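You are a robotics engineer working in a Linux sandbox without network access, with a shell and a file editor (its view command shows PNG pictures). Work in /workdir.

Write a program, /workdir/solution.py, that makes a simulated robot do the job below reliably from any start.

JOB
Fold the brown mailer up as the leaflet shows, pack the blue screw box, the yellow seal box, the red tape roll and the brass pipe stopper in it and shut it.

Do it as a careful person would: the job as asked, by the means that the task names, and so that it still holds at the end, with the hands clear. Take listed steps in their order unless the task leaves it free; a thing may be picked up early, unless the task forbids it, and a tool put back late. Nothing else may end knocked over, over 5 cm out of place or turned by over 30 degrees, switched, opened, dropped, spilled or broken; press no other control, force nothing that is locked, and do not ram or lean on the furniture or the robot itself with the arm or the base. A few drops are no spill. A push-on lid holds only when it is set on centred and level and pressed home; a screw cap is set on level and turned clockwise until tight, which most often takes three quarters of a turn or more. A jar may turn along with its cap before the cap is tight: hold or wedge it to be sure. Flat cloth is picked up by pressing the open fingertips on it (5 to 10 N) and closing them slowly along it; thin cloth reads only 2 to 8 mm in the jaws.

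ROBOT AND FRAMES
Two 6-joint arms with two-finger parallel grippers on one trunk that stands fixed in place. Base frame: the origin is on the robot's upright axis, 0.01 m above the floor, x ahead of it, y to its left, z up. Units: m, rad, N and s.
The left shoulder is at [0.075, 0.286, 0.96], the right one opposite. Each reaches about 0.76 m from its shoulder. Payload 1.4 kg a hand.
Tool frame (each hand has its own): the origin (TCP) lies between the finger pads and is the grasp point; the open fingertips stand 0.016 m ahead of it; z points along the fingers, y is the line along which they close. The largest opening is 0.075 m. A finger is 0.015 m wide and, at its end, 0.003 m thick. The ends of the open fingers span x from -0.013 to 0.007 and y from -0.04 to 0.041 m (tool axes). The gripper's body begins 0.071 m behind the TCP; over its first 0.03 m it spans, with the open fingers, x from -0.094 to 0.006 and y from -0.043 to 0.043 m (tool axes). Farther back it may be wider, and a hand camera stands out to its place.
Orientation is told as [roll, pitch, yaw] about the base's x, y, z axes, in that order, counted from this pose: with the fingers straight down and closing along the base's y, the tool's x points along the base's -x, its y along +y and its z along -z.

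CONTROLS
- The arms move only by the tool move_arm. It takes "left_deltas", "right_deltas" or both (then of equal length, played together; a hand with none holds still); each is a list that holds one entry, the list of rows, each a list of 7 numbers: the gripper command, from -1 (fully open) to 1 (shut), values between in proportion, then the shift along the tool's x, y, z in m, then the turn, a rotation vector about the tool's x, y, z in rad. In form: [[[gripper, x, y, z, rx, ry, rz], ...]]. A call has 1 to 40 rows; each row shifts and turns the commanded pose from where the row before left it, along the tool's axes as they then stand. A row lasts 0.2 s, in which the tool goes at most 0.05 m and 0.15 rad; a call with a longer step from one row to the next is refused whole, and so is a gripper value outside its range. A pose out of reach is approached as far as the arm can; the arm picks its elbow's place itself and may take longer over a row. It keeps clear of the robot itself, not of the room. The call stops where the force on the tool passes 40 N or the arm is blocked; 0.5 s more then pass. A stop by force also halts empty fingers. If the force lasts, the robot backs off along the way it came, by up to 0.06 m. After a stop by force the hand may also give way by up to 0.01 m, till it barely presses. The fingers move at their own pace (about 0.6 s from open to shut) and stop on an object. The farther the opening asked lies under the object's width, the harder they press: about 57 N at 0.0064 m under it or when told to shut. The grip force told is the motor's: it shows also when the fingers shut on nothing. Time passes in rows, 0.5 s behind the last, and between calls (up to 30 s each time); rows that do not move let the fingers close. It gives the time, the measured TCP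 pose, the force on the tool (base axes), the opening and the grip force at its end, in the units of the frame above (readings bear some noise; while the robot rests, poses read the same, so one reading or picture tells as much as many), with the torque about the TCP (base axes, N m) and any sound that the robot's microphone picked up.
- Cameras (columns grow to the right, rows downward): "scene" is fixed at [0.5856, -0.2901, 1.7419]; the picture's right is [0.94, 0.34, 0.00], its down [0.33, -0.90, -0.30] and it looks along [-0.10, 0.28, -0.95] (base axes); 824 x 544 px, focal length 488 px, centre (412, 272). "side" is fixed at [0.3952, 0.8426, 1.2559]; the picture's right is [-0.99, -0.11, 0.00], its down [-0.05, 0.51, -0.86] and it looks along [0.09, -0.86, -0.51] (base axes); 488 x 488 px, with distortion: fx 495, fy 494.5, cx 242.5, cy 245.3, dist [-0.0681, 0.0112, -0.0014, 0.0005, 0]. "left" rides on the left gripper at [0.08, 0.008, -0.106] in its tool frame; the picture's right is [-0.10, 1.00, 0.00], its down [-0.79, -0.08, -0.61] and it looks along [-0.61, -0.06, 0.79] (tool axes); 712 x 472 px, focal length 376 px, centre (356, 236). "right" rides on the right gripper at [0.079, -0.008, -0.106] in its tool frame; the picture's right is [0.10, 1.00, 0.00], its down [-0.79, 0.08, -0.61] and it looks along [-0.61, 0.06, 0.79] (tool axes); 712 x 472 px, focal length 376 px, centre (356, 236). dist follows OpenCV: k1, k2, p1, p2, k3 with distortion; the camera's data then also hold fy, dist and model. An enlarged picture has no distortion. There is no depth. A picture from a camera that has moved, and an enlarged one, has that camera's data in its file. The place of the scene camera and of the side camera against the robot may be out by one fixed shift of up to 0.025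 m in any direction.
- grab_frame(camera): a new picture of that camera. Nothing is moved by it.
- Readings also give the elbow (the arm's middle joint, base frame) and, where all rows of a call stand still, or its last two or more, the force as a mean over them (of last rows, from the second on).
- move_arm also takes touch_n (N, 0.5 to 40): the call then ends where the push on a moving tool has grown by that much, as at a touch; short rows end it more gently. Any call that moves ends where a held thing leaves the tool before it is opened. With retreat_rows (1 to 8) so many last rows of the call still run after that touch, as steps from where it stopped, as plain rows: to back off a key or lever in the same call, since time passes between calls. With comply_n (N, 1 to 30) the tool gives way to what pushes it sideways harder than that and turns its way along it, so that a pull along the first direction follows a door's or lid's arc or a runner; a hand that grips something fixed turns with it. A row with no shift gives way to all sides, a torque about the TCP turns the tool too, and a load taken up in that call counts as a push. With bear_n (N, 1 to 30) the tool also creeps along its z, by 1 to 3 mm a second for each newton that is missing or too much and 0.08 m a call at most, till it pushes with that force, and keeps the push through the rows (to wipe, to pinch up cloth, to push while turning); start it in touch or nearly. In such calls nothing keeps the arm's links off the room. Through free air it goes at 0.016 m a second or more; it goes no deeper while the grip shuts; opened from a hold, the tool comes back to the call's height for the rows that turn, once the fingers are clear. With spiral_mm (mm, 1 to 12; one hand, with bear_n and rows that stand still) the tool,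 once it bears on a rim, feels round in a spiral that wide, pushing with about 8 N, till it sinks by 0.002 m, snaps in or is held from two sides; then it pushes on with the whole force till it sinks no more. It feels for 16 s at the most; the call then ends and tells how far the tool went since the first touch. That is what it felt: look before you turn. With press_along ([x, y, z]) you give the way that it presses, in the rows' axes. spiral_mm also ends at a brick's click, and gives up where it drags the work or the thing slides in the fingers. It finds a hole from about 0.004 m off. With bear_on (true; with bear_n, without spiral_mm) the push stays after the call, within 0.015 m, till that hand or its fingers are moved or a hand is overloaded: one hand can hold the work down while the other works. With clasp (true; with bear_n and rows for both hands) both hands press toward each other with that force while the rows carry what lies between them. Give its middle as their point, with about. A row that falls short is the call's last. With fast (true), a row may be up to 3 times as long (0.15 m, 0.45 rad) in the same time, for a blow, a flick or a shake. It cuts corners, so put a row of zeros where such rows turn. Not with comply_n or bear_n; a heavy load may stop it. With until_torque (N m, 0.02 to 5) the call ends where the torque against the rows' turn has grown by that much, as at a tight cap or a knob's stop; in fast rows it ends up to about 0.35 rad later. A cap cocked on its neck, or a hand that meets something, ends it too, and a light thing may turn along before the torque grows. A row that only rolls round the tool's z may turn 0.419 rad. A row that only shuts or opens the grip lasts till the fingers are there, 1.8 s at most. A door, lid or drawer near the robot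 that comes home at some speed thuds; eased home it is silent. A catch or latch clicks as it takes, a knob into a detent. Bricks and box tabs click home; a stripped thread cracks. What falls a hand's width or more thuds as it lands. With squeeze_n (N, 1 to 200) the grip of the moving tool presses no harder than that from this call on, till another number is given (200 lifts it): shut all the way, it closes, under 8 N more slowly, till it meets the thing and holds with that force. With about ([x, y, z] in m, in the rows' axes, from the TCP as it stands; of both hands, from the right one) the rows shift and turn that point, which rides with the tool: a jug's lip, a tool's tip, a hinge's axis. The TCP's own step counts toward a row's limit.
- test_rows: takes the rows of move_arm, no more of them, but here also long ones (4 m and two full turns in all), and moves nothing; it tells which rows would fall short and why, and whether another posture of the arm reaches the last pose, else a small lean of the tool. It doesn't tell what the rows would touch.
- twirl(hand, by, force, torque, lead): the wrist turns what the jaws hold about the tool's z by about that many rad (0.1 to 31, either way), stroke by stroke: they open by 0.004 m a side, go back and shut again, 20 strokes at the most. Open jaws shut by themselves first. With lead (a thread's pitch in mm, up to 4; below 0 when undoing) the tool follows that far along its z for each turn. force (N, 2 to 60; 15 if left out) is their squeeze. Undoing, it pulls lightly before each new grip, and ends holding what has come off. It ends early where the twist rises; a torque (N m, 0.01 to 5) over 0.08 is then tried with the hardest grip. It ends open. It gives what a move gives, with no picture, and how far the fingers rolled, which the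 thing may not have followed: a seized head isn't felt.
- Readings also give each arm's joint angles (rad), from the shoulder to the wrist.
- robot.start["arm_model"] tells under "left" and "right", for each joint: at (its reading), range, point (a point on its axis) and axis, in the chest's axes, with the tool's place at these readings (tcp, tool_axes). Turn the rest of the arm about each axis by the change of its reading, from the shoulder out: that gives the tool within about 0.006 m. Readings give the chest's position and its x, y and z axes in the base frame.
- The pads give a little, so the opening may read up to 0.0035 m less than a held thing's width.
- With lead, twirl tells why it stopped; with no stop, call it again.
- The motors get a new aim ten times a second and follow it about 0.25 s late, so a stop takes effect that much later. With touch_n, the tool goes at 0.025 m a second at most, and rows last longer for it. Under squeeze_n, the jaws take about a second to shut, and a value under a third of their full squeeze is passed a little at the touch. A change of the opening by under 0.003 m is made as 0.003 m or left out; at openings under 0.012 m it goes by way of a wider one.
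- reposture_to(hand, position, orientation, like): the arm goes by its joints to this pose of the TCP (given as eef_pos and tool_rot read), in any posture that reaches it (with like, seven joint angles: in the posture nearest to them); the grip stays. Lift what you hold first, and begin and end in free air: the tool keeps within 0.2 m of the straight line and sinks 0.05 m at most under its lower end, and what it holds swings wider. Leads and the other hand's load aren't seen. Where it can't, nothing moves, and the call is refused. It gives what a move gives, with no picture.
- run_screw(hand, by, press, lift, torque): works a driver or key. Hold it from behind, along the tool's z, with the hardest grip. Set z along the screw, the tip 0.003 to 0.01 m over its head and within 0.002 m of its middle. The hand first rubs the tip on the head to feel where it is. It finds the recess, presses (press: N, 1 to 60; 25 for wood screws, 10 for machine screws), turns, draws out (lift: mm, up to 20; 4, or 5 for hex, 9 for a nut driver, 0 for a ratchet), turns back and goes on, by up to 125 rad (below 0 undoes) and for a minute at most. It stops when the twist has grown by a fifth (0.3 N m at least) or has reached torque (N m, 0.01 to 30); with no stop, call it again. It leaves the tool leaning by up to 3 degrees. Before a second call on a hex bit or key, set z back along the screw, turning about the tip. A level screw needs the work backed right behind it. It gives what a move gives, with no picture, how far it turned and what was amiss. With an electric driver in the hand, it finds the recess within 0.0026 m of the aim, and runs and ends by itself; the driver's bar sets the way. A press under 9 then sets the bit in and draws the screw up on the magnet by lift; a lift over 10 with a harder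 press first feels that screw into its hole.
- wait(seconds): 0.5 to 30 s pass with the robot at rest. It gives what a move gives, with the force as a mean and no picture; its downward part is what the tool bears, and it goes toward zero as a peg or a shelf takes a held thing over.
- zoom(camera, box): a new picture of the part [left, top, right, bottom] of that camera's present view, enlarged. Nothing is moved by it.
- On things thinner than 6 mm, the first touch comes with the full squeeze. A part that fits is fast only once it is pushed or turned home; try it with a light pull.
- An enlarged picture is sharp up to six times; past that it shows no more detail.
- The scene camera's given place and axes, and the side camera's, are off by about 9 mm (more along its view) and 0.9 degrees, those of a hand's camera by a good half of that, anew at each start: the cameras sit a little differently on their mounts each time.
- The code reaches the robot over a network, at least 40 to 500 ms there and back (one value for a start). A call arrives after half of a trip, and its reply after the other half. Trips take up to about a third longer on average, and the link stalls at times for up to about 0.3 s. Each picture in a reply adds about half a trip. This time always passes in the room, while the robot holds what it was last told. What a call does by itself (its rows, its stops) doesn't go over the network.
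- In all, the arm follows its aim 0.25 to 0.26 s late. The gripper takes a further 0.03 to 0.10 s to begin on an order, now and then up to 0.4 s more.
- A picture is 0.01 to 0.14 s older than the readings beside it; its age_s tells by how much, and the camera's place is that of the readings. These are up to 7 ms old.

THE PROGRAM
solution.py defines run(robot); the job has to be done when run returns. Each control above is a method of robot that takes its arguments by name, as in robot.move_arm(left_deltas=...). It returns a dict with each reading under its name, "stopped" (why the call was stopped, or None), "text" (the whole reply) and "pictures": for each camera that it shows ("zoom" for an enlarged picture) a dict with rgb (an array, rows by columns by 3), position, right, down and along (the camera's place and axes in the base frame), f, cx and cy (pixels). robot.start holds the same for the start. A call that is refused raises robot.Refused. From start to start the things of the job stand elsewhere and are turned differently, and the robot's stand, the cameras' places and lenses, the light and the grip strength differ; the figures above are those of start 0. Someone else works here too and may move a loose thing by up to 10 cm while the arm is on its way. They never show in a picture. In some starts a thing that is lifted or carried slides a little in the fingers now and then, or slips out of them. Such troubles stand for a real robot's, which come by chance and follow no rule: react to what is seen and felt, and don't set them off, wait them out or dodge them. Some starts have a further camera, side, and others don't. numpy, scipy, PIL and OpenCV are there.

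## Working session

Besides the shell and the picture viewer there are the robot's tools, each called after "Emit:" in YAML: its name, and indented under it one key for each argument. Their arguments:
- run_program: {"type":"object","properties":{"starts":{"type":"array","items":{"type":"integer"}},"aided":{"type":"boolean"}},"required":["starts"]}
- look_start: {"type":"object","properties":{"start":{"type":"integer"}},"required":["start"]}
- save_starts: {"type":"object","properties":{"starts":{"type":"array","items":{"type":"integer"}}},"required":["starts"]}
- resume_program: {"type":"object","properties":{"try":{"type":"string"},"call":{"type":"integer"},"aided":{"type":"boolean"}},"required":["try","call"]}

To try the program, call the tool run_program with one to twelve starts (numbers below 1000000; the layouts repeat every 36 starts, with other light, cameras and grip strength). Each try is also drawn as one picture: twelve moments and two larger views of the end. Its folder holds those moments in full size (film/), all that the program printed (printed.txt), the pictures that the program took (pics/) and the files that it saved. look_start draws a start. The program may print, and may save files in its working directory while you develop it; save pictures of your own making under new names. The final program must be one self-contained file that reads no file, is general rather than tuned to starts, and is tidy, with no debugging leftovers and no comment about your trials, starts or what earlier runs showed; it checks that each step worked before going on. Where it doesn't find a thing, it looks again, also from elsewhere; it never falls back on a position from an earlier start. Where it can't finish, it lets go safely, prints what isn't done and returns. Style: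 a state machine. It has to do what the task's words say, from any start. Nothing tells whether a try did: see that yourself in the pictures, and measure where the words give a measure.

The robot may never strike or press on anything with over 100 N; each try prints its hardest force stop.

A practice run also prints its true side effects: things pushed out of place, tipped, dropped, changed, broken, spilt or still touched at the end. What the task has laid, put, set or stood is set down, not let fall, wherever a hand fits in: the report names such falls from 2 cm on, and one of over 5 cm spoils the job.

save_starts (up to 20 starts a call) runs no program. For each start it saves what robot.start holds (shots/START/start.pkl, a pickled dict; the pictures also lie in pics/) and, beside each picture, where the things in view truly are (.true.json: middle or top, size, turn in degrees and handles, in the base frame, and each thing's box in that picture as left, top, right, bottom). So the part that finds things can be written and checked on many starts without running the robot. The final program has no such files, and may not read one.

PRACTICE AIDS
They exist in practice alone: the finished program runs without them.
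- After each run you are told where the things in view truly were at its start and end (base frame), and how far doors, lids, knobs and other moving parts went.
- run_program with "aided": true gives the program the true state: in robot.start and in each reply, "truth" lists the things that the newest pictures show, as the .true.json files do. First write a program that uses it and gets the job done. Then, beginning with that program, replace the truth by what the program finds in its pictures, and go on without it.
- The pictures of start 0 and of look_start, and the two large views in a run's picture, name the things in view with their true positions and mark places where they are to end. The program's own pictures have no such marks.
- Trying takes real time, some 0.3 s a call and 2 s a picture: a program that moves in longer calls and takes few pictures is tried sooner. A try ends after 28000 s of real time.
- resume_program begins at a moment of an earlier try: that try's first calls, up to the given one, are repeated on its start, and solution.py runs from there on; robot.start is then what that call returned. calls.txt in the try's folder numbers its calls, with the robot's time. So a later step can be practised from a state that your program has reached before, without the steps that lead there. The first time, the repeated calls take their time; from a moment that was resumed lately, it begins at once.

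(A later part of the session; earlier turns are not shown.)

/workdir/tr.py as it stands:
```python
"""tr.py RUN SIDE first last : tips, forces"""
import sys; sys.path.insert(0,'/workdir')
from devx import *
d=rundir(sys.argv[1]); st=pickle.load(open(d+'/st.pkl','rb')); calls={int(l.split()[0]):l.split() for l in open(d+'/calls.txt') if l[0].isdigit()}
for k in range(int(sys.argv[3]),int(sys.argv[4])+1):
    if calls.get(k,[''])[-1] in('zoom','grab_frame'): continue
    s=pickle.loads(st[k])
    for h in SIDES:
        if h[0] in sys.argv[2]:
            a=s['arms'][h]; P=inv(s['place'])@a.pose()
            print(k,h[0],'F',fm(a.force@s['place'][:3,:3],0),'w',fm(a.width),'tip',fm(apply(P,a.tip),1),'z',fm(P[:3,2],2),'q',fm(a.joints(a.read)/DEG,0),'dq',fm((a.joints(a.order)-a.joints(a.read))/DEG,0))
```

```bash
cd /workdir && cat src/60_hands.py
```

```text
# ---------------------------------------------------------------- choosing hands and places

FACE = CARD / 2 + .1    # of the card above its middle
HOVER = 60
OVERHANG = 50           # how far a corner of the base may stand out beyond what is known to be table
TIGHT, EASY = .06, .13  # of a hand's ease
DRAGGED = np.array([(195, 0, 0), (130, 0, 0), (55, 0, 0), (55, -90, 0), (40, 90, 0), (60, 175, 0)])     # spots on the blank
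GAUGING = [(-40, 0, 130, 0, -10, 0), (0, 0, 70, 60, -10, 0), (0, 0, 60, -60, -10, 0), (0, 0, 70, 0, -35, 0),
           (-30, 0, 70, 0, -10, 35), (-30, 0, 70, 0, -10, -35), (-100, 60, 60, 0, 0, 0), (-100, -60, 60, 0, 0, 0)]


@dataclass
class Jaws:
    """A hand that works across a crease: it closes in the x-z plane of a frame on the mailer."""
    cell: Cell
    side: str
    local: np.ndarray
    flip: int       # the camera is on this side along the crease
    pitch: float    # the fingers point this far along the crease
    trim: np.ndarray = field(default_factory=lambda: np.zeros(3))
    ease: float = 0
    partners: list = ()     # the other hand's bearings for what it does meanwhile

    @property
    def frame(self):
        return self.cell.place @ self.local @ shift(*self.trim)

    @property
    def arm(self):
        return self.cell.arms[self.side]

    def __call__(self, tilt, width, finger, x, z, force=(0, 0), grip=None, y=0):
        """The step with the tip of the inner (-1) or outer (1) finger, or their middle (0), at x and z.

        With no tilt the fingers point along -z; a positive tilt turns them toward x.
        """
        down = np.array([sin(tilt), 0, -cos(tilt)])
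        pose = axes(np.array([x, y, z]) - 5 * abs(sin(self.pitch)) * down,
                    self.flip * (Y * cos(self.pitch) - down * sin(self.pitch)),
                    down * cos(self.pitch) + Y * sin(self.pitch))
        at = self.arm.tip + Y * self.flip * finger * width / 2
        return Step(self.frame @ pose @ shift(*-at), width if grip is None else grip,
                    self.frame[:3, :3] @ [force[0], 0, force[1]], at)

    def on_flap(self, angle, radius, push=0, grip=0, y=0):
        """The step with the fingers on both faces of the flap, this far from its crease."""
        return self(angle - 90, CARD, 0, radius * cos(angle), radius * sin(angle), (0, -push), grip, y)

    def sweeping(self, name, angle, share=1., out=0, grip=None, radius=38, lean=0):
        """The step with one fingertip pushing the flap's back and the other one closing in behind its parent."""
        push = share * moment(name, angle, self.cell.angles.get(name, 0)) / radius
        force = push * np.array([-np.interp(angle, (120, 160), (1, 0)) * sin(angle), max(0, cos(angle))])
        z = radius * sin(angle) + FACE - 4 * max(0, cos(angle)) + 3 * force[1]      # the parent gives way
        return self(-90 - lean, max(6, z + np.interp(angle, (80, 100, 120), (20, 10, 1.5))) / cos(lean), -1,
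                    radius * cos(angle) + FACE + out, z, force, grip).folding({name: max(0, angle)})

    def palming(self, width, point, push, tilt=0):
        """The step with the edge of the palm pressing down, and a little inward, on a point."""
        step = self(tilt, width, 0, 0, 0, (-push / 5, -push))
        return replace(step.moved(shift(*apply(self.frame, point) - apply(step.pose, PALM))), at=PALM)

    def palm(self):
        return apply(inv(self.frame) @ self.arm.pose(), PALM)

    def move(self, steps, **options):
        self.cell.move({self.side: steps}, **options)

    def tip(self, finger=0):
        return apply(inv(self.frame) @ self.arm.pose(), self.arm.tip + Y * self.flip * finger * self.arm.width / 2)

    def tilt(self):
        x, _, z = (inv(self.frame) @ self.arm.pose())[:3, 1] * self.flip
        return np.arctan2(z, x) / DEG

    def force(self):
        return -self.arm.force @ self.frame[:3, :3]

    def expect(self, thickness=CARD, slack=4):
        """Makes sure that the fingers hold something of this thickness."""
        if not max(.9, thickness - slack) < self.arm.width < thickness + slack:
            raise Setback(f'the {self.side} hand does not hold what it should')

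    def land(self, tilt, width, finger, x, z=FACE):
        """Sets the fingertips down on the work and corrects its height by what they find."""
        self.move([self(tilt, width, finger, x, z + 6)])
        for _ in range(3):
            goal = self(tilt, width, finger, x, z - 1, (0, -7))
            self.move([self(tilt, width, finger, x, z), goal], pace=4)
            above = self.tip()[2] - apply(inv(self.frame) @ goal.pose, self.arm.tip)[2]
            self.trim[2] += np.clip(above - 1, -6, 6)
            if self.force()[2] < -5:
                return
        raise Setback('the fingertips find nothing to stand on')


def first_leg(start, goal, gap):
    """Where a thing is first drawn to on a way to its goal that leaves it a gap, or None if there is no such way."""
    need = min(0, gap(start)) - 8
    for x, y in ((0, 0), (-30, 0), (0, 30), (0, -30), (-45, 35)):
        middle = shift(x, y) @ between(start, goal, .5)
        if all(gap(between(middle, end, part)) >= need for part, end in product((0, .25, .5, .75), (start, goal))):
            return middle if x or y else goal
    return None


def free_places(start, wish, gap, count, spacing=.25, turns=(0,), fits=lambda place: True):
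    """So many places about the wished one, the nearest first, to which a thing can be drawn with its gap above 0."""
    offsets = np.array(list(product(range(-260, 201, 10), range(-320, 321, 16), turns)))
    need, given = min(0, gap(start)) - 1, [np.full(3, np.inf)]
    for x, y, yaw in offsets[np.argsort(norm(offsets * (1, 1, 4)), kind='stable')]:
        place, away = shift(x, y) @ wish @ turn(2, yaw * DEG), np.array([x, y, 4 * yaw])
        if (norm(given - away).min() > 9 + spacing * norm(away) and fits(place) and gap(place) >= need
                and first_leg(start, place, gap) is not None):
            given.append(away)
            yield place
            if len(given) > count:
                return


def grips(name):
    """Where along its crease a flap can be taken: the front wall has a notch in its middle."""
    return [crease(name, along=along) for along in ((-30, 30, -55, 55) if name == 'front wall' else (0,))]


class Hands(Cell):
    """Chooses the hands for a piece of work, and brings the mailer to where they reach it."""

    station = None      # x, y and heading about which the present work is best reached

    def options(self, frames, steps, sides=SIDES, pitches=range(-40, 41, 10), flips=(1, -1), beside=None, first=BLADES):
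        """The hands and their bearings, beginning with those that make the steps most comfortably."""
        rated = []
        for side, local, flip, pitch in product(sides, frames, flips, pitches):
            jaws = Jaws(self, side, local, flip, pitch)
            jaws.ease = self.ease(side, steps(jaws), beside, first)
            rated.append(jaws)
        return sorted(rated, key=lambda jaws: abs(jaws.pitch - np.mean(pitches)) / 600 * (jaws.ease > EASY)
                      - min(jaws.ease, .2) - jaws.ease / 100 - (jaws.ease > EASY))

    def within_reach(self, plan):
        """The hand that plan chooses; before that, the mailer is moved if the hand would be cramped."""
        jaws = plan()
        for _ in range(2):
            if jaws.ease >= TIGHT or not self.bring(lambda: plan().ease, max(0, jaws.ease) + .02, jaws.ease < 0):
                break
            jaws = plan()
        if jaws.ease < 0:
            raise Setback('the hands do not reach the work')
        return jaws

    def choose(self, frames, steps, partner=None, **choices):
        """The best hand for these steps; partner gives, for a hand and its steps, the other one's bearings beside it."""
        def plan():
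            options = self.options(frames, steps, **choices)
            options = [jaws for rank, jaws in enumerate(options)
                       if sum(better.side == jaws.side for better in options[:rank]) < 3]
            for jaws in options:
                if partner and jaws.ease >= 0:
                    jaws.partners = partner(jaws.side, steps(jaws))
                    jaws.ease = min(hand.ease for hand in [jaws, *jaws.partners])
                if jaws.ease > EASY:
                    return jaws
            return max(options, key=lambda jaws: jaws.ease)
        jaws = self.within_reach(plan)
        self.park(other(jaws.side))
        return jaws

    def pressing(self, jaws):
        return [jaws(0, 60, 0, 0, 85), jaws(0, 60, 0, 0, FACE, (0, -22))]

    def presser(self, side, steps):
        """The best bearing of a hand to press the blank to the table while the one on this side makes its steps."""
        far = -np.sign(apply(inv(self.place), steps[-1].pose[:3, 3])[0])
        spots = [level(far * x, 5, 0, yaw) for x, yaw in product((45, 90, 125), range(0, 180, 45))]
        return self.options(spots, self.pressing, [other(side)], range(-40, 41, 20), beside=self.sweep(side, steps))[:1]

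    def press(self, jaws):
        self.travel(jaws.side, self.pressing(jaws)[0])
        jaws.land(0, 60, 0, 0)
        jaws.move(self.pressing(jaws)[1:])

    def take(self, jaws, steps, thickness=CARD, squeeze=200):
        """Goes to the first of the steps, makes the others, and sees that the fingers then hold a wall."""
        self.travel(jaws.side, steps[0])
        jaws.move(steps[1:], squeeze=squeeze)
        jaws.expect(thickness)

    def withdraw(self, side):
        """Eases a hand that presses on something, and lifts it off."""
        arm = self.arms[side]
        pose = arm.pose()
        inward = unit((arm.shoulder - pose[:3, 3]) * [1, 1, 0])
        ways = [[Step(shift(*way * far) @ pose, arm.width) for far in (2, 40, 80)]
                for way in (Z, -pose[:3, 2], Z + .4 * inward, Z + .4 * X)]
        self.move({side: max(ways, key=lambda steps: min(.05, self.ease(side, steps[1:], self.sweep(other(side)))))},
                  pace=20)

    def release(self, side, width):
        """Eases a hand that holds something, opens it and lifts it off."""
        arm = self.arms[side]
        self.move({side: [Step(arm.pose(), opening) for opening in [arm.opening] * 3 + [width] * 2]})
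        self.withdraw(side)

    def along(self, step, name, angles):
        """The step moved along with a panel as the folds go on to these angles."""
        angles = {**step.angles, **angles}
        before, after = (self.place @ panel_frames({**self.angles, **folds})[NAMES.index(name)]
                         for folds in (step.angles, angles))
        return step.moved(after @ inv(before)).folding(angles)

    def survey(self, count):
        """Finds the flat blank, and calibrates the arms and the cameras on so many pictures of it by each hand."""
        def from_above():
            self.park(*SIDES)
            self.place = find_mailer(self.view('scene'), self.place, {}, 300, range(-180, 180, 5))
            fit = self.match(self.overhead(apply(self.place, (0, 60, 0)), 280), doubt=(30, 30, 30, 1, 1, 10))
            if fit.share < .6:
                raise Setback('the blank is not to be seen')
            return fit.place

        def taken(side):
            return sum(shot[0] == side for shot in self.shots)
        self.shots = []
        seen = from_above()
        self.place = level(*seen[:3, 3], heading(seen))
        for side, arm in self.arms.items():
            for x, y, z, yaw, pitch, roll in GAUGING:
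                away = (self.place[:3, 3] - arm.shoulder) * [1, 1, 0]
                step = Step(level(*self.place[:3, 3], heading(axes(X, away, Z)))
                            @ turn(1, pitch * DEG, (x + np.clip(norm(away), 320, 455) - norm(away), y, z))
                            @ turn(0, roll * DEG) @ turn(2, yaw * DEG) @ turn(1, np.pi), OPEN)
                steps = [step.moved(shift(far, arm.sign * far / 2, far / 4)) for far in range(0, 161, 20)]    # off the trunk
                steps = [step for step in steps if self.ease(side, [step]) > .1]
                if steps and taken(side) < count:
                    self.gauge(side, steps[0])
            self.park(side)
        place, self.height = self.place, self.place[2, 3]
        moved = norm(to_vector(inv(seen) @ from_above())[[0, 1, 5]])
        self.p('survey', [taken(side) for side in SIDES], fm(moved), fm(to_vector(place)[[0,1,2,5]],0), *[fm(np.std([to_vector(inv(a.tool(s[1]+a.sag(s[1])))@place@s[2]@inv(a.mount)) for s in self.shots if s[0]==a.side]+[np.zeros(6)],0)[:3],1)+' |' for a in self.arms.values()])
        if moved > 4 or min(map(taken, SIDES)) < count / 2:
            raise Setback('the blank was moved, or the hands saw too little of it')
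        self.place, self.scene_error = place, place @ inv(seen) @ self.scene_error

    def map_table(self):
        """Finds the tray and the leaflet; the table is known to be there between them and the blank."""
        self.search(TRAY)
        points = [apply(self.place, EDGE_POINT), *(thing.outline() for thing in self.things.values())]
        leaflet = find_leaflet(self.view('scene'), self.place)
        if leaflet is not None:
            self.leaflet, self.lean = fence(leaflet), unit(leaflet.mean(0) - self.place[:3, 3]) / 2
            points.append(leaflet)
        self.table = fence(np.concatenate(points))

    def feel_tips(self, side):
        """Learns by touching the base how far the fingertips stand out."""
        jaws = self.choose([level(0, 0, 0, yaw) for yaw in (0, 90)], lambda jaws: [jaws(0, 30, 0, 0, z) for z in (0, 60)],
                           sides=[side], pitches=range(-30, 31, 15))
        self.travel(side, jaws(0, 30, 0, 0, 40))
        jaws.land(0, 30, 0, 0)
        jaws.arm.tip, jaws.trim = jaws.arm.tip + jaws.trim, np.zeros(3)
        jaws.move([jaws(0, 30, 0, 0, z) for z in (5, HOVER)], pace=20)

    def rims(self):
        """Points all over the mailer as it is folded now, in its own frame."""
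        return carried(panel_frames(self.angles)[EDGE_PANEL[::4]], EDGE_POINT[::4])

    def bring(self, rate=lambda: 1, least=0, keen=True):
        """Moves the mailer to the free place nearest to its station that rates well; tells whether there is one."""
        def gap(place):
            points = apply(place, rims)
            return min(self.clutter(points).min() - margin, box_distance(points - 20 * Z, *TRUNK[0]).min() - 15,
                       OVERHANG - outside(self.table, points[EDGE_PANEL[::4] == 0]).max())

        def rated(place):
            """The mailer will end up a little beside its goal, and that has to do as well."""
            rating = np.inf
            for x, y in ((0, 0), (6, 6), (-6, -6), (6, -6), (-6, 6)):
                self.place = shift(x, y) @ place
                rating = min(rating, rate() + TIGHT * bool(x)) if rating > best[0] else rating
            return rating, place
        rims, start, best = self.rims(), self.place, (least, None)
        wish = level(*self.station[:2], self.height, self.station[2])
        for spacing, count, margin in ((.2, 80, 17), (.06, 500, 5))[:1 + keen]:
            for place in free_places(start, wish, gap, count, spacing, range(-42, 43, 6)):
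                best = max(best, rated(place), key=lambda pair: pair[0])
                if best[0] > EASY:
                    break
            if best[0] >= TIGHT:
                break
        self.place, goal = start, best[1]
        self.p('bring', fm(to_vector(start)[[0,1,5]],0), '->', goal is not None and fm(to_vector(goal)[[0,1,5]],0), fm(best[0],2))
        for _ in range(5):
            if goal is None or norm(to_vector(inv(goal) @ self.place)[[0, 1, 5]] / (9, 9, 3)) < 1:
                break
            leg = first_leg(self.place, goal, gap)
            (self.tow if self.angles.get('front wall', 0) > 70 else self.slide)(goal if leg is None else leg)
            self.locate()
        return goal is not None

    def haul(self, paths, squeeze=200):
        """Takes hands through their steps, and on by as much as friction has held the soft arms back."""
        def onward(side, step):
            return [step.moved(shift(*lags[side], (self.arms[side].force + step.force)[2] / STIFFNESS))]
        ends = {side: apply(path[-1].pose, TIP) for side, path in paths.items()}
        for _ in range(3):
            self.move(paths, pace=10, squeeze=squeeze)
            lags = {side: (end - apply(self.arms[side].pose(), TIP))[:2] for side, end in ends.items()}
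            paths = {side: onward(side, path[-1]) for side, path in paths.items()}
            self.p(' lag', *[fm([*l,self.arms[s].force[2]],0)+' |' for s,l in lags.items()])
            if max(map(norm, lags.values())) < 3 or min(self.ease(*path) for path in paths.items()) < .01:
                break

    def slide(self, goal):
        """Drags the blank over the table with a fingertip of each hand, as far toward the goal as they reach."""
        def dragging(jaws):
            first = jaws(0, 10, 0, 0, FACE)
            places = [between(self.place, goal, part) for part in np.linspace(0, 1, 5)]
            track = [apply(place, jaws.local[:3, 3]) for place in places]
            return [first.back(70, 10)] + [
                replace(first.moved(shift(*point - track[0])), force=5 * unit(point - last) - 14 * Z, place=place)
                for last, point, place in zip(track[:1] + track, track, places)]
        frames = panel_frames(self.angles)
        spots = [spot for spot in np.r_[DRAGGED, DRAGGED * [-1, 1, 1]]
                 if frames[panel_at(spot)][2, 2] > .999 and outside(self.table, apply(goal, spot)) < OVERHANG / 2]
        for share in (1, .6, .6, .6):
            goal = between(self.place, goal, share)
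            able = [[jaws for spot in spots
                     for jaws in self.options([axes(spot, cross(apply(inv(self.place), arm.shoulder) - spot, Z), Z)],
                                              dragging, [side], range(-45, 16, 15), [1])[:1] if jaws.ease > TIGHT]
                    for side, arm in self.arms.items()]
            pairs = [(min(norm(left.local[:2, 3] - right.local[:2, 3]) / 1000, left.ease,
                          self.ease('right', dragging(right), self.sweep('left', dragging(left)))), left, right)
                     for left, right in product(*able)]
            ease, *hands = max(pairs, key=lambda pair: pair[0], default=[0])
            if ease > .1:
                break
        else:
            raise Setback('the hands cannot drag the blank')
        self.p('slide', share, fm(ease,2), *[(jaws.local[:2, 3], jaws.pitch) for jaws in hands])
        self.park('right')
        for jaws in hands:
            self.travel(jaws.side, dragging(jaws)[0])
            jaws.land(0, 10, 0, 0)
        self.haul({jaws.side: dragging(jaws)[1:] for jaws in hands})
        self.place = goal
        for side in SIDES:
            self.withdraw(side)

    def towing(self, frames, start, goal, grip, mailer):
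        """The best hand, and its steps, to draw a thing from start to goal by a wall: angle, height and opening."""
        def steps(jaws):
            over, beside, held = (jaws.on_flap(angle, radius + more, 0, width)
                                  for more, width in ((55, opening), (0, opening), (0, 0)))
            return [replace(step.moved(place @ inv(start)), place=place if mailer else None) for step, place in
                    zip([over, beside, *[held] * 6, beside, over], [start, start, *places, goal, goal])]
        angle, radius, opening = grip
        places = [between(start, goal, part) for part in np.linspace(0, 1, 6)]
        jaws = self.options(frames, steps)[0]
        return jaws, steps(jaws)

    def draw(self, jaws, path, squeeze=200):
        self.park(other(jaws.side))
        self.take(jaws, path[:2] + path[2:3] * 4, squeeze=squeeze)
        self.haul({jaws.side: path[3:-2]}, squeeze)
        jaws.move([Step(jaws.arm.pose(), path[-1].width)] * 2 + path[-1:], squeeze=squeeze)

    def tow(self, goal):
        """Draws the mailer by its standing front wall, as far toward the goal as one hand reaches."""
        for share in (1, .6, .6):
            goal = between(self.place, goal, share)
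            jaws, path = self.towing(grips('front wall'), self.place, goal, (self.angles['front wall'], 40, 44), True)
            if jaws.ease > .02:
                self.p('tow', share, jaws.side, jaws.pitch, fm(jaws.ease,2))
                self.draw(jaws, path)
                self.place = goal
                return
        raise Setback('no hand can draw the mailer')
```

```bash
cd /workdir && cat src/70_folding.py
```

```text
# ---------------------------------------------------------------- folding

CREASED = 78    # a wall that has been held at this angle stays half way up
UPRIGHT = 89    # a back wall that is turned farther pinches the side wall
WALL = 9.8      # thickness of a finished side wall


class Folder(Hands):
    """The ways in which one hand, or both, work the card."""

    def lift(self, name):
        """Stands on the parent with one finger, catches the flap's edge with the other and tips it up."""
        top, press, squeeze = (48, 20, 10) if 'ear' in name else (41, 23, 14) if 'inner' in name else (48, 23, 18)
        length, top = span(name), top - max(0, self.angles.get(name, 0)) * .8
        width = min(OPEN, length + 16)
        inner, flat = (length - width) * .58, -CARD / width / DEG
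        jaws = self.choose(grips(name), lambda jaws: [jaws(0, OPEN, -1, inner, HOVER)] + [
            jaws(tilt, length, -1, 0, FACE, (0, -press)) for tilt in (0, top)], pitches=range(-30, 31, 10))
        self.travel(jaws.side, jaws(0, OPEN, -1, inner, HOVER))
        if not self.recognise(self.view(jaws.side)) or norm(jaws.tip(-1)[:2] - (inner, 0)) > 25:
            raise Setback('the blank is not where it was')
        tilt = flat - .8
        jaws.land(tilt, width, -1, inner)
        for _ in range(3):
            jaws.move([jaws(tilt, width, -1, inner, FACE, (0, -press))], pace=8)
            jaws.trim[2] -= np.clip((jaws.force()[2] + press) / STIFFNESS, -3, 3)
            if abs(jaws.tilt() - flat) < .8:
                break
            tilt -= np.clip(jaws.tilt() - flat, -1, 1)
        jaws.move([jaws(tilt + more, length - inner, -1, inner, FACE, (0, -press), length + 2)
                   for more in (0, 0, .3, .6)], squeeze=squeeze)
        width = jaws.arm.width
        jaws.move([jaws(top * part, width + (length - 3 - width) * part, -1, inner + (width - length) * part,
                        FACE + part, (-.2 * squeeze * sin(top * part), -press), 0)
                   for part in np.r_[-.02, np.linspace(.02, 1, 12)]], squeeze=squeeze)
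        self.dwell()
        width, inner, rest = jaws.arm.width, jaws.tip(-1)[0] - 1, rest_after(top) - 4
        if width > length - 12:
            back = [jaws(top + (rest - top) * part, width + (length + 3 - width) * part, -1, inner, FACE + 1,
                         (0, -press + (press - 3) * part)) for part in np.linspace(0, 1, 5)]
            back += [jaws(rest, length + 6, -1, inner - 1, 4), jaws(rest / 2, OPEN, -1, inner - 7, 10)]
        else:
            back = [jaws(jaws.tilt(), width, -1, inner, 20)]
        jaws.move(back + [jaws(0, OPEN, -1, -10, HOVER + 10)])
        self.recognise(self.view(jaws.side), {name: range(0, 90, 4)})

    def pinching(self, jaws, name, tilt, depth=20, spare=7):
        """The steps that straddle a raised flap, and those that close on it, which turns it to 90 + tilt."""
        length, start = span(name), self.angles[name]
        depth = min(depth, (length * sin(start) - 1 - spare * abs(sin(tilt))) / cos(tilt))

        def closing(angle, push, more=None, deep=depth):
            width = min(OPEN, depth * np.tan((90 + tilt - angle) * DEG) + CARD)
            return jaws(tilt, width, 1, length * cos(angle) + deep * sin(tilt) + FACE,
                        length * sin(angle) - deep * cos(tilt), (0, -push),
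                        min(OPEN, width + more) if more else 0).folding({name: angle})
        return ([closing(start, 0, 2 * spare + 10, -20), closing(start, 0, 2 * spare)],
                [closing(start, 0)] * 3 + [closing(start + (90 + tilt - start) * part ** 1.5, 3)
                                           for part in np.linspace(.2, 1, 8)])

    def pinch(self, jaws, name, tilt):
        """Takes a raised flap by its faces; gives the grip's distance from the crease."""
        straddle, close = self.pinching(jaws, name, tilt)
        self.travel(jaws.side, straddle[0])
        jaws.move(straddle[1:])
        close = [step.moved(shift(z=np.clip(jaws.arm.force[2] / 5 - 1, 0, 3))) for step in close]     # off the table
        jaws.move(close, squeeze=25)
        jaws.move(close[-1:] * 2)
        jaws.expect()
        return jaws.tip()[2] / cos(tilt) - 5 * abs(sin(jaws.pitch))

    def bend(self, name, turned, top):
        """Pinches a raised flap whose parent lies on the table, turns it so far and pushes it on to top with one finger."""
        def pushing(jaws, radius, angle, tilt, width, share=1):
            along, back = np.array([cos(angle), sin(angle)]), np.array([sin(angle), -cos(angle)])
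            force = -(back + .8 * sin(angle) * along) * share * moment(name, angle) / radius
            return jaws(tilt, width, 1, *radius * along + FACE * back, force).folding({name: angle})

        def onward(jaws, radius):
            return ([jaws.on_flap(angle, radius, 5).folding({name: angle}) for angle in np.linspace(90 + tilt, turned, 10)]
                    + [pushing(jaws, radius, *part)
                       for part in np.linspace((turned, turned - 98, 13), (top, 8, 30), 12 * (top > turned))])

        def back(jaws, radius):
            if top > turned:
                return [*(pushing(jaws, radius, *part) for part in np.linspace((top, 8, 30, 1), (90, 8, 45, 0), 7)),
                        jaws(0, OPEN, 0, 0, span(name) + 25)]
            return [jaws.on_flap(angle, radius + out, 0, grip).folding({name: angle}) for angle, out, grip in (
                (top - 20, 0, 0), (top - 40, 0, 0), (98, 0, 0), (90, 0, 30), (90, 0, 60), (90, 45, OPEN))]

        def steps(jaws):
            return self.pinching(jaws, name, tilt)[0] + onward(jaws, span(name) - 18)[::3] + back(jaws, span(name) - 18)[-1:]
        tilt = max(-20, self.angles[name] - 90)
        jaws = self.choose(grips(name), steps, pitches=range(-42, 43, 7))
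        radius = self.pinch(jaws, name, tilt)
        jaws.move(onward(jaws, radius), pace=8)
        self.dwell()
        self.see('bent')
        jaws.move(back(jaws, radius), pace=8)
        self.angles[name] = 88
        self.recognise(self.view(jaws.side), {name: range(16, 112, 4)})

    def swing_ear(self, side):
        """Takes an ear of the standing front wall from above, turns it about its crease and leaves the wall upright."""
        name, down, top, rest = f'{side} front ear', SIGN[side], 160, 94

        def at(jaws, angle, wall, height=38, grip=0):
            step = jaws.on_flap(angle, 33, 0, grip, down * (23.5 - height)).folding({name: angle})
            return self.along(step, name, {'front wall': wall})

        def steps(jaws):
            first = self.angles[name]
            start = max(22, first)
            return [*(jaws(start - 90, CARD, 0, 34 * cos(first), 34 * sin(first), grip=50, y=down * (23.5 - height))
                      for height in (90, 38)),
                    *[at(jaws, start, 88)] * 3, *(at(jaws, angle, 89) for angle in np.linspace(start, top, 8)),
                    *(at(jaws, angle, 90.5) for angle in np.linspace(top, rest, 5)[1:]),
                    *[at(jaws, rest, 90.5, grip=30)] * 2, at(jaws, rest, 86, 90, OPEN)]
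        jaws = self.choose([crease(name, self.angles)], steps, self.presser, pitches=down * np.arange(60, 121, 10))
        self.press(*jaws.partners)
        self.take(jaws, steps(jaws)[:5])
        jaws.move(steps(jaws)[5:13])
        self.dwell()
        self.see('swung')
        jaws.expect()
        jaws.move(steps(jaws)[13:])
        self.angles.update({name: rest, 'front wall': 87})
        self.recognise(self.view(jaws.side), {name: range(40, 104, 4)})
        self.withdraw(other(jaws.side))

    def by_ear(self, jaws, angle, grip=0, push=0):
        """The step with the fingers on an ear of the back wall while that stands at this angle."""
        step = jaws(0, CARD, 0, 0, 24, grip=grip, y=7)
        return replace(self.along(step.folding({'back wall': 0}), 'back wall', {'back wall': angle}), force=-push * Z)

    def over_ear(self, jaws, angle):
        return self.by_ear(replace(jaws, pitch=15 - angle), angle).back(55, 60)

    def raise_back(self, sides, top, after, partner):
        """Chooses a hand to turn the back wall up to top by an ear and to make some steps after that; gives all its steps.

        One that holds the wall for a partner has to stay steep, above the front ear.
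        """
        def steps(jaws):
            return [self.over_ear(jaws, start), self.by_ear(jaws, start, 44), *[self.by_ear(jaws, start)] * 3,
                    *(self.by_ear(jaws, angle, 0, 8) for angle in np.linspace(start, top, 8)), *after(jaws)]
        start = self.angles.get('back wall', 0)
        jaws = self.choose([shift(*PANELS[f'{side} back ear'].pivot) for side in sides], steps, partner,
                           sides=sides, pitches=range(-51, -42 if partner else -26, 4))
        return jaws, steps(jaws)

    def crease_back(self):
        """Bends the back wall, so that it stays part way up; the open fingers then calm the base, or the lid tips it."""
        def after(jaws):
            return [self.by_ear(jaws, 66, 0, 3), self.by_ear(jaws, 44), *[self.by_ear(jaws, 44, 40)] * 2,
                    *(replace(jaws, pitch=15)(0, 44, 0, 0, z, (0, -push), y=y).folding({'back wall': 45})
                      for y, z, push in ((-25, 38, 0), (-52, 30, 0), (-64, 14, 0), *[(-64, FACE, 8)] * 8, (-64, 10, 0),
                                         (-64, 85, 0)))]
        jaws, path = self.raise_back(SIDES, 87, after, None)
        self.take(jaws, path[:5])
        jaws.move(path[5:13])
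        self.dwell()
        jaws.expect()
        jaws.move(path[13:], pace=8)
        self.angles['back wall'] = 45

    def hold_back(self):
        """Holds the back wall upright with the left hand; gives the right hand's bearings for its side wall."""
        jaws, path = self.raise_back(['left'], UPRIGHT, lambda jaws: [self.by_ear(jaws, UPRIGHT, 0, 17)], self.side_hands)
        self.take(jaws, path[:5])
        path = path[5:]
        for _ in range(3):
            jaws.move(path)
            self.angles['back wall'] = UPRIGHT
            self.recognise(self.overhead(apply(self.place, (0, 50, 80)), 220), {'back wall': range(76, 101, 2)})
            if abs(self.angles['back wall'] - UPRIGHT) < 2:
                return jaws.partners
            self.angles['back wall'] = np.clip(self.angles['back wall'], UPRIGHT - 6, UPRIGHT + 6)
            path = [self.along(path[-1].folding({}), 'back wall', {'back wall': UPRIGHT})]
        raise Setback('the back wall does not come upright')

    def raised(self, jaws, angle, force):
        """The step that holds a side flap by its inner wall with its outer wall at this angle."""
        inner, outer = f'{jaws.side} inner wall', f'{jaws.side} outer wall'
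        pinched = self.pinching(jaws, inner, -25)[1][-1]
        step = self.along(pinched, inner, {outer: angle, inner: np.interp(angle, (0, CREASED), (65, 12))})
        return replace(step, force=jaws.frame[:3, :3] @ [-sin(angle), 0, cos(angle)] * force)

    def raising(self, jaws):
        return (self.pinching(jaws, f'{jaws.side} inner wall', -25)[0]
                + [self.raised(jaws, angle, 1 + angle / 45) for angle in np.linspace(13, CREASED, 6)])

    def rolling(self, jaws):
        """The steps that roll a side flap over the ears between the open fingers."""
        def folded(angle, radius, tilt):
            """The inner wall lies at this angle to the table."""
            x, z = -7 + radius * cos(angle) + FACE * sin(angle), 67 + radius * sin(angle) - FACE * cos(angle)
            return jaws(tilt, (FACE - x) / cos(tilt), -1, x, z, (-4, -4)).folding(
                {outer: 90, top: (angle - 90) / 2, inner: (angle - 90) / 2})
        outer, top, inner = (f'{jaws.side} {part}' for part in ('outer wall', 'wall top', 'inner wall'))
        return [jaws(-40, OPEN, -1, 90, 88),
                jaws(-40, OPEN, -1, 40, 93, (-2, 0)).folding({outer: 60, inner: 35}),
                jaws(-40, OPEN, -1, -8, 97, (-2, 0)).folding({outer: 80, top: 10, inner: 40}),
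                jaws(-40, 60, -1, -27, 86, (-2, -2)).folding({outer: 90, top: 20, inner: 45}),
                *(folded(*stage) for stage in ((180, 24, -40), (205, 24, -40), (225, 28, -36), (240, 35, -26),
                                               (250, 42, -14), (260, 44, -7), (270, 45, -3)))]

    def side_hands(self, holder, holding):
        """The other hand's best bearings to roll the flap on its side and, if that still lies flat, to raise it."""
        side = other(holder)
        work = [(crease(f'{side} outer wall', along=SIGN[side] * 30), self.rolling, (39, 42, 45))]
        if self.angles.get(f'{side} outer wall', 0) < 25:
            work.append((crease(f'{side} inner wall'), self.raising, (10, 20, 25, 30, 35, 40)))
        return [self.options([frame], lambda jaws: [step.folding({**step.angles, 'back wall': 90}) for step in steps(jaws)],
                             [side], SIGN[side] * np.array(pitches), beside=self.sweep(holder, holding[-1:]))[0]
                for frame, steps, pitches in work]

    def raise_side(self, jaws):
        """Takes a side flap by its inner wall and creases its outer wall, while the other hand holds the box."""
        self.pinch(jaws, f'{jaws.side} inner wall', -25)
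        jaws.move(self.raising(jaws)[2:], pace=8)
        self.see('raised', (0, 0, 0), 160)
        jaws.expect()
        self.dwell()
        last = self.raised(jaws, 47, 0)
        jaws.move([self.raised(jaws, 62, 2), last] + [replace(last, width=40)] * 2 + [last.back(45, OPEN)])
        self.angles.update({f'{jaws.side} outer wall': 45, f'{jaws.side} inner wall': 25})

    def roll(self, jaws):
        """Rolls a creased side flap over the ears and locks it."""
        side, path = jaws.side, self.rolling(jaws)
        self.travel(side, path[0])
        if self.angles[f'{side} outer wall'] < 80:
            self.heard = ''
        jaws.move(path[1:], pace=6, spin=3)
        self.see('roll', (SIGN[side] * 60, 0, 30), 130)
        self.angles.update(path[-1].angles)
        for _ in range(4):      # the tabs ride up on the base only while the fingers ease off
            if jaws.arm.width < 12.5:
                break
            jaws.move([jaws(2, jaws.arm.width + 7, 1, FACE + 2, 24)] * 2 + [jaws(-6, 9, 1, FACE, 25, (-3, 0))] * 3)
            self.see('pump', (SIGN[side] * 60, 0, 30), 130)
        self.press_tabs(jaws)
        self.angles.update(dict.fromkeys([*path[-1].angles, f'{side} front ear', f'{side} back ear', 'front wall',
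                                          'back wall'], 90))

    def press_tabs(self, jaws):
        """Presses on a rolled wall with the palm, while the inner fingertip holds its tabs over their slots."""
        jaws.move([jaws.palming(0, (-3.5, jaws.palm()[1], z), push) for z, push in ((76, 4), (70, 10))],
                  pace=5, spin=3, squeeze=6)
        point = jaws.palm()
        for tilt in (9, 11, 7):
            jaws.move([jaws.palming(14, point, 8, part * tilt) for part in (0, 0, 1, 1)], spin=2)
            for push in (18, 24, 27, 30, 33, 36):
                jaws.move([jaws.palming(14, point, push, tilt)] * 7)
                self.see(f'press {tilt} {push} {jaws.palm()} {jaws.force()}', (SIGN[jaws.side] * 88, 0, 40), 30)
                if norm(jaws.force()) > (24 if self.heard.count('click') >= 2 else 33):
                    break
            if self.heard.count('click') >= 2:
                jaws.move([jaws.palming(14, point, 8)])
                return
        raise Setback('the tabs did not click home')

    def hold_wall(self):
        """Holds the box down by its finished right wall; gives the left hand's bearings for the other wall."""
        def steps(jaws):
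            return [jaws(0, WALL, 0, CARD / 2 - WALL / 2, z, (0, -push), grip)
                    for z, push, grip in ((95, 0, 50), (35, 0, 44), *[(35, 0, 0)] * 3, (35, 15, 0))]
        jaws = self.choose([crease('right outer wall', along=10)], steps, self.side_hands, sides=['right'], pitches=(33, 39, 45))
        self.take(jaws, steps(jaws), WALL)
        return jaws.partners

    def steadying(self, jaws):
        return [jaws.on_flap(90, *part) for part in ((95, 0, 50), (40, 0, 44), *[(40, 0, 0)] * 3, (40, 10, 0))]

    def steadier(self, side, steps):
        """The best bearing of a hand to hold the box by its front wall while the one on this side makes its steps."""
        return self.options(grips('front wall'), self.steadying, [other(side)], range(-30, 31, 10),
                            beside=self.sweep(side, steps))[:1]

    def steady(self, jaws):
        self.take(jaws, self.steadying(jaws))
        self.place = self.place @ shift(y=-jaws.tip()[0])

    def crease_tuck(self):
        """Pinches the tuck of the standing lid and bends it over, while the other hand holds the box."""
        def steps(jaws):
            parts = [(first, 85, 0, 50), (first, 32, 0, 44), *[(first, 32, 0, 0)] * 3,
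                     *((angle, 32, moment('tuck', angle, first) / span('lid'), 0) for angle in np.linspace(first, top, 9)),
                     (60, 32, 1, 0), (rest, 32, 0, 0), *[(rest, 32, 0, 40)] * 2, (rest, 85, 0, 44)]
            return [jaws.on_flap(*part).folding({'tuck': part[0]}) for part in parts]
        first, top, rest = self.angles.get('tuck', 0), 76, 43
        jaws = self.choose([crease('tuck', self.angles, along) for along in (-45, 0, 45)], steps, self.steadier,
                           pitches=(-62, -54, -46, -38, 38, 46, 54, 62))
        self.steady(*jaws.partners)
        self.take(jaws, steps(jaws)[:5])
        jaws.move(steps(jaws)[5:14])
        self.dwell()
        self.see('tuck', (0, 20, 120), 130)
        jaws.expect()
        jaws.move(steps(jaws)[14:])
        self.angles['tuck'] = rest
        self.park(jaws.side)
        self.release(other(jaws.side), 40)

    def fold_wing(self, side, last):
        """Pushes a wing of the standing lid round and clamps it against the lid, while the other hand holds the box.

        After the last wing that other hand has to reach the tuck.
        """
        name, sign, first = f'{side} wing', SIGN[side], self.angles.get(f'{side} wing', 0)

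        def steps(jaws):
            return [jaws.sweeping(name, first - 50, 0, 45), jaws.sweeping(name, first - 50, 0, 12),
                    *(jaws.sweeping(name, angle) for angle in np.linspace(first, 160, 17)),
                    *[jaws.sweeping(name, 170, grip=0)] * 3]

        def partner(side, path):
            return self.steadier(side, path) + (self.lid_hands(side, path[-1])[:1] if last else [])
        jaws = self.choose([crease(name, self.angles, -sign * 22)], lambda jaws: steps(jaws)[::3], partner, sides=[side],
                           pitches=[-sign * pitch for pitch in (42, 48, 54)], flips=[sign])
        self.steady(jaws.partners[0])
        self.travel(side, steps(jaws)[0])
        jaws.move(steps(jaws)[1:], pace=8, spin=4, squeeze=25)
        self.see('sweep', (sign * 50, 20, 90), 130)
        jaws.expect(3 * CARD)
        self.angles[name] = 172
        self.dwell()
        return jaws

    def free_wing(self, jaws):
        name = f'{jaws.side} wing'
        self.angles[name] = rest_after(self.angles[name])
        jaws.move([*(jaws.sweeping(name, angle) for angle in (160, 140, 120, 95)),
                   jaws.sweeping(name, 80, 0), jaws.sweeping(name, 80, 0, 45)], pace=8)

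    def tucking(self, jaws):
        first = self.angles.get('tuck', 0)
        return [jaws.sweeping('tuck', first - 45, 0, 25), jaws.sweeping('tuck', first - 45, 0, 8),
                *(jaws.sweeping('tuck', angle, radius=34, lean=np.interp(angle, (45, 100), (0, 30)), grip=grip)
                  for angle, grip in np.linspace((first, 25 + first / 2), (112, 52), 13))]

    def lowering(self, jaws, held):
        def at(step, lid, push):
            return replace(self.along(step.folding({'tuck': 105}), 'lid', {'lid': lid}), force=-push * Z)
        deep = apply(inv(jaws.frame) @ held.pose, jaws.arm.tip + Y * jaws.flip * held.width / 2)[0] - 3
        return [*(at(held, lid, 3) for lid in np.linspace(0, 66, 9)),
                *(at(jaws(tilt, width, 1, deep, -FACE), lid, push) for tilt, width, lid, push in (
                    (-132, held.width + 6, 66, 4), (-145, 58, 66, 4), (-160, 72, 69, 4), (-168, 72, 76, 6),
                    (-175, 72, 83, 7), (-178, 72, 87, 9)))]

    def lid_hands(self, side, clamping):
        """The bearings of the hand that shuts the lid while the one on this side clamps it."""
        return self.options([crease('tuck', self.angles, SIGN[side] * 25)],
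                            lambda jaws: self.tucking(jaws)[::2] + self.lowering(jaws, self.tucking(jaws)[-1])[::2],
                            [other(side)], [-SIGN[side] * pitch for pitch in (28, 36, 44)], beside=self.sweep(side, [clamping]))

    def shut_lid(self, clamp):
        """While one hand clamps the lid, the other folds the tuck down on a wing; then it leads the lid down by that fold."""
        jaws = clamp.partners[1]
        self.p('tuck', jaws.flip, jaws.pitch, fm(jaws.ease,2))
        path = self.tucking(jaws)
        self.travel(jaws.side, path[0])
        jaws.move(path[1:], pace=8)
        jaws.move([replace(path[-1], width=0)], squeeze=16)
        self.see('V', (0, 20, 120), 130)
        jaws.expect(32, 14)
        held = Step(jaws.arm.pose(), jaws.arm.width - 2)
        jaws.move([replace(held, force=-5 * Z)])
        self.free_wing(clamp)
        path = self.lowering(jaws, held)
        jaws.move(path[:7], pace=15, spin=8)
        lag = path[6].pose[:3, 3] - jaws.arm.pose()[:3, 3]
        self.see(f'lower {lag}', (0, 0, 90), 130)
        jaws.move([step.moved(shift(*lag)) for step in path[7:]], pace=15, spin=8)
        self.see('lower', (0, 0, 90), 130)
        self.angles.update({'lid': 88, 'tuck': 90})
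        self.withdraw(jaws.side)

    def press_lid(self):
        """Presses the lid down; tells whether it has come level with the walls."""
        jaws = self.choose([shift(0, -30, span('back wall'))], self.pressing, pitches=range(-30, 31, 15))
        self.travel(jaws.side, self.pressing(jaws)[0])
        jaws.move([jaws(0, 60, 0, 0, -1, (0, -push)) for push in (0, 14)], pace=6)
        self.dwell(10)
        home = jaws.tip()[2] < 3
        self.see(f'home {jaws.tip()} {jaws.force()}')
        self.withdraw(jaws.side)
        return home
```

```bash
cd /workdir && python3 tr.py 96/83 r 501 509; python3 tr.py 96/83 r 528 531; ls runs | tail -20; ./sl 096_start83 pack_goods 40 200
```

```text
501 r F 1 -0 18 w 2.7 tip 54.4 -56.7 42.6 z -0.35 0.00 -0.94 q 50 29 111 25 78 -30 dq 0 1 1 2 1 0
502 r F 1 0 -0 w 39.5 tip 55.9 -56.1 42.0 z -0.34 0.00 -0.94 q 50 28 111 25 78 -30 dq 0 0 -0 0 0 0
503 r F 1 0 -0 w 39.5 tip 57.1 -56.0 120.2 z -0.34 0.00 -0.94 q 50 20 103 41 78 -30 dq 0 0 -1 0 0 0
504 r F 1 -1 -1 w 16.7 tip 25.0 66.9 240.6 z -0.69 0.00 -0.72 q 32 24 76 49 56 -40 dq -0 0 -0 0 -0 -1
505 r F -1 -0 8 w 53.2 tip 31.5 44.9 144.1 z -0.66 -0.35 -0.66 q 28 45 68 61 41 -38 dq -0 0 1 -1 4 -2
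506 r F 2 1 10 w 47.1 tip 33.0 44.9 145.2 z -0.67 -0.36 -0.65 q 27 45 68 61 40 -38 dq 0 0 0 -1 5 -2
528 r F 1 -0 8 w 48.6 tip 35.7 38.4 141.5 z -0.55 -0.34 -0.76 q 32 42 71 57 51 -28 dq -0 0 0 -1 4 -1
094_start64
094_start66
095_start37
095_start40
095_start52
095_start66
096_start72
096_start74
096_start78
096_start79
096_start80
096_start81
096_start82
096_start83
097_start79
098_start79
099_start79
100_start79
101_start79
102_start79
== 366 pack_goods
V58 c367 0.84/269 d 0 -0 0 -0 | 
grip blue screw box right 38 32 56 33.8 -0.0 4.7 2.4 -0 d 1 -4 0
S59 c378 set [-44.  23.   0.] 2  @-0 -5 1 y-0 t0
V60 c380 0.84/269 d 0 -0 0 -0 | 
grip yellow seal box right 38 36 52 38.0 0.4 2.8 1.2 -0 d 2 -1 0
S61 c391 set [42. 25.  0.] 3 rwt88 @-0 -5 1 y-0 t0
V62 c393 0.84/269 d -0 0 0 0 | 
grip red tape roll right 22 47 47 47.5 0.9 4.0 1.9 0 d -1 -1 0
S63 c404 set [  0.  -22.5   0. ] 3 rwt88 @-0 -5 1 y-0 t0
V64 c406 0.84/269 d -0 0 -0 0 | 
grip brass pipe stopper right 30 25 25 28.1 -0.1 1.6 0.7 0 d 2 -4 0
  c414 heard thud
  c414 STOP stopped in row 19 (right hand): the held thing left the tool; the commanded pose is now the measured one
!! 414 stopped in row 19 (right hand): the held thing left the tool; the commanded pose is now the measured one
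   at pack_goods settle pack lay travel send send
S65 c415 failed riw92 rwt88 @-0 -5 1 y-0 t0
== 418 pack_goods
V66 c419 0.84/266 d 0 -1 -0 -0 | 
== 447 return_tray
tray 544 -110 -> 657 -146 right 20 0.24
== 455 fold_right_wing
V67 c456 0.85/266 d -0 0 0 0 | 
bring 369 92 -96 -> 370 50 -80 0.20
tow 1 left 0 0.49
V68 c463 0.88/335 d 0 1 -0 -0 | lwt88
choose right 1 -48 82 57 108 ease 0.21 | -1 20 -55 -56
S69 c468 sweep lwt88 riw92 rlw172 rwt88 @-2 -8 1 y0 t0
== 472 fold_tuck
V70 c475 0.87/328 d -1 -3 -0 -0 | lwt88
choose right -1 46 45 57 175 ease 0.22 | -1 30 -55 -56
S71 c482 tuck lwt88 rlw102 rwt88 tf77 @-3 -7 1 y0 t0
== 486 shut_box
V72 c488 0.74/315 d 1 0 0 -0 | lwt88 tf44
bring 371 50 -80 -> 360 50 -98 0.21
tow 1 left 0 0.44
V73 c495 0.71/247 d -2 1 -0 1 | lwt88 tf44
choose left -1 48 -82 57 108 ease 0.22 | 1 -20 55 -56 | -1 44 25 57
S74 c500 sweep llw172 lwt88 riw92 rwt88 tf43 @-2 -9 1 y0 t0
tuck -1 44 0.22
```

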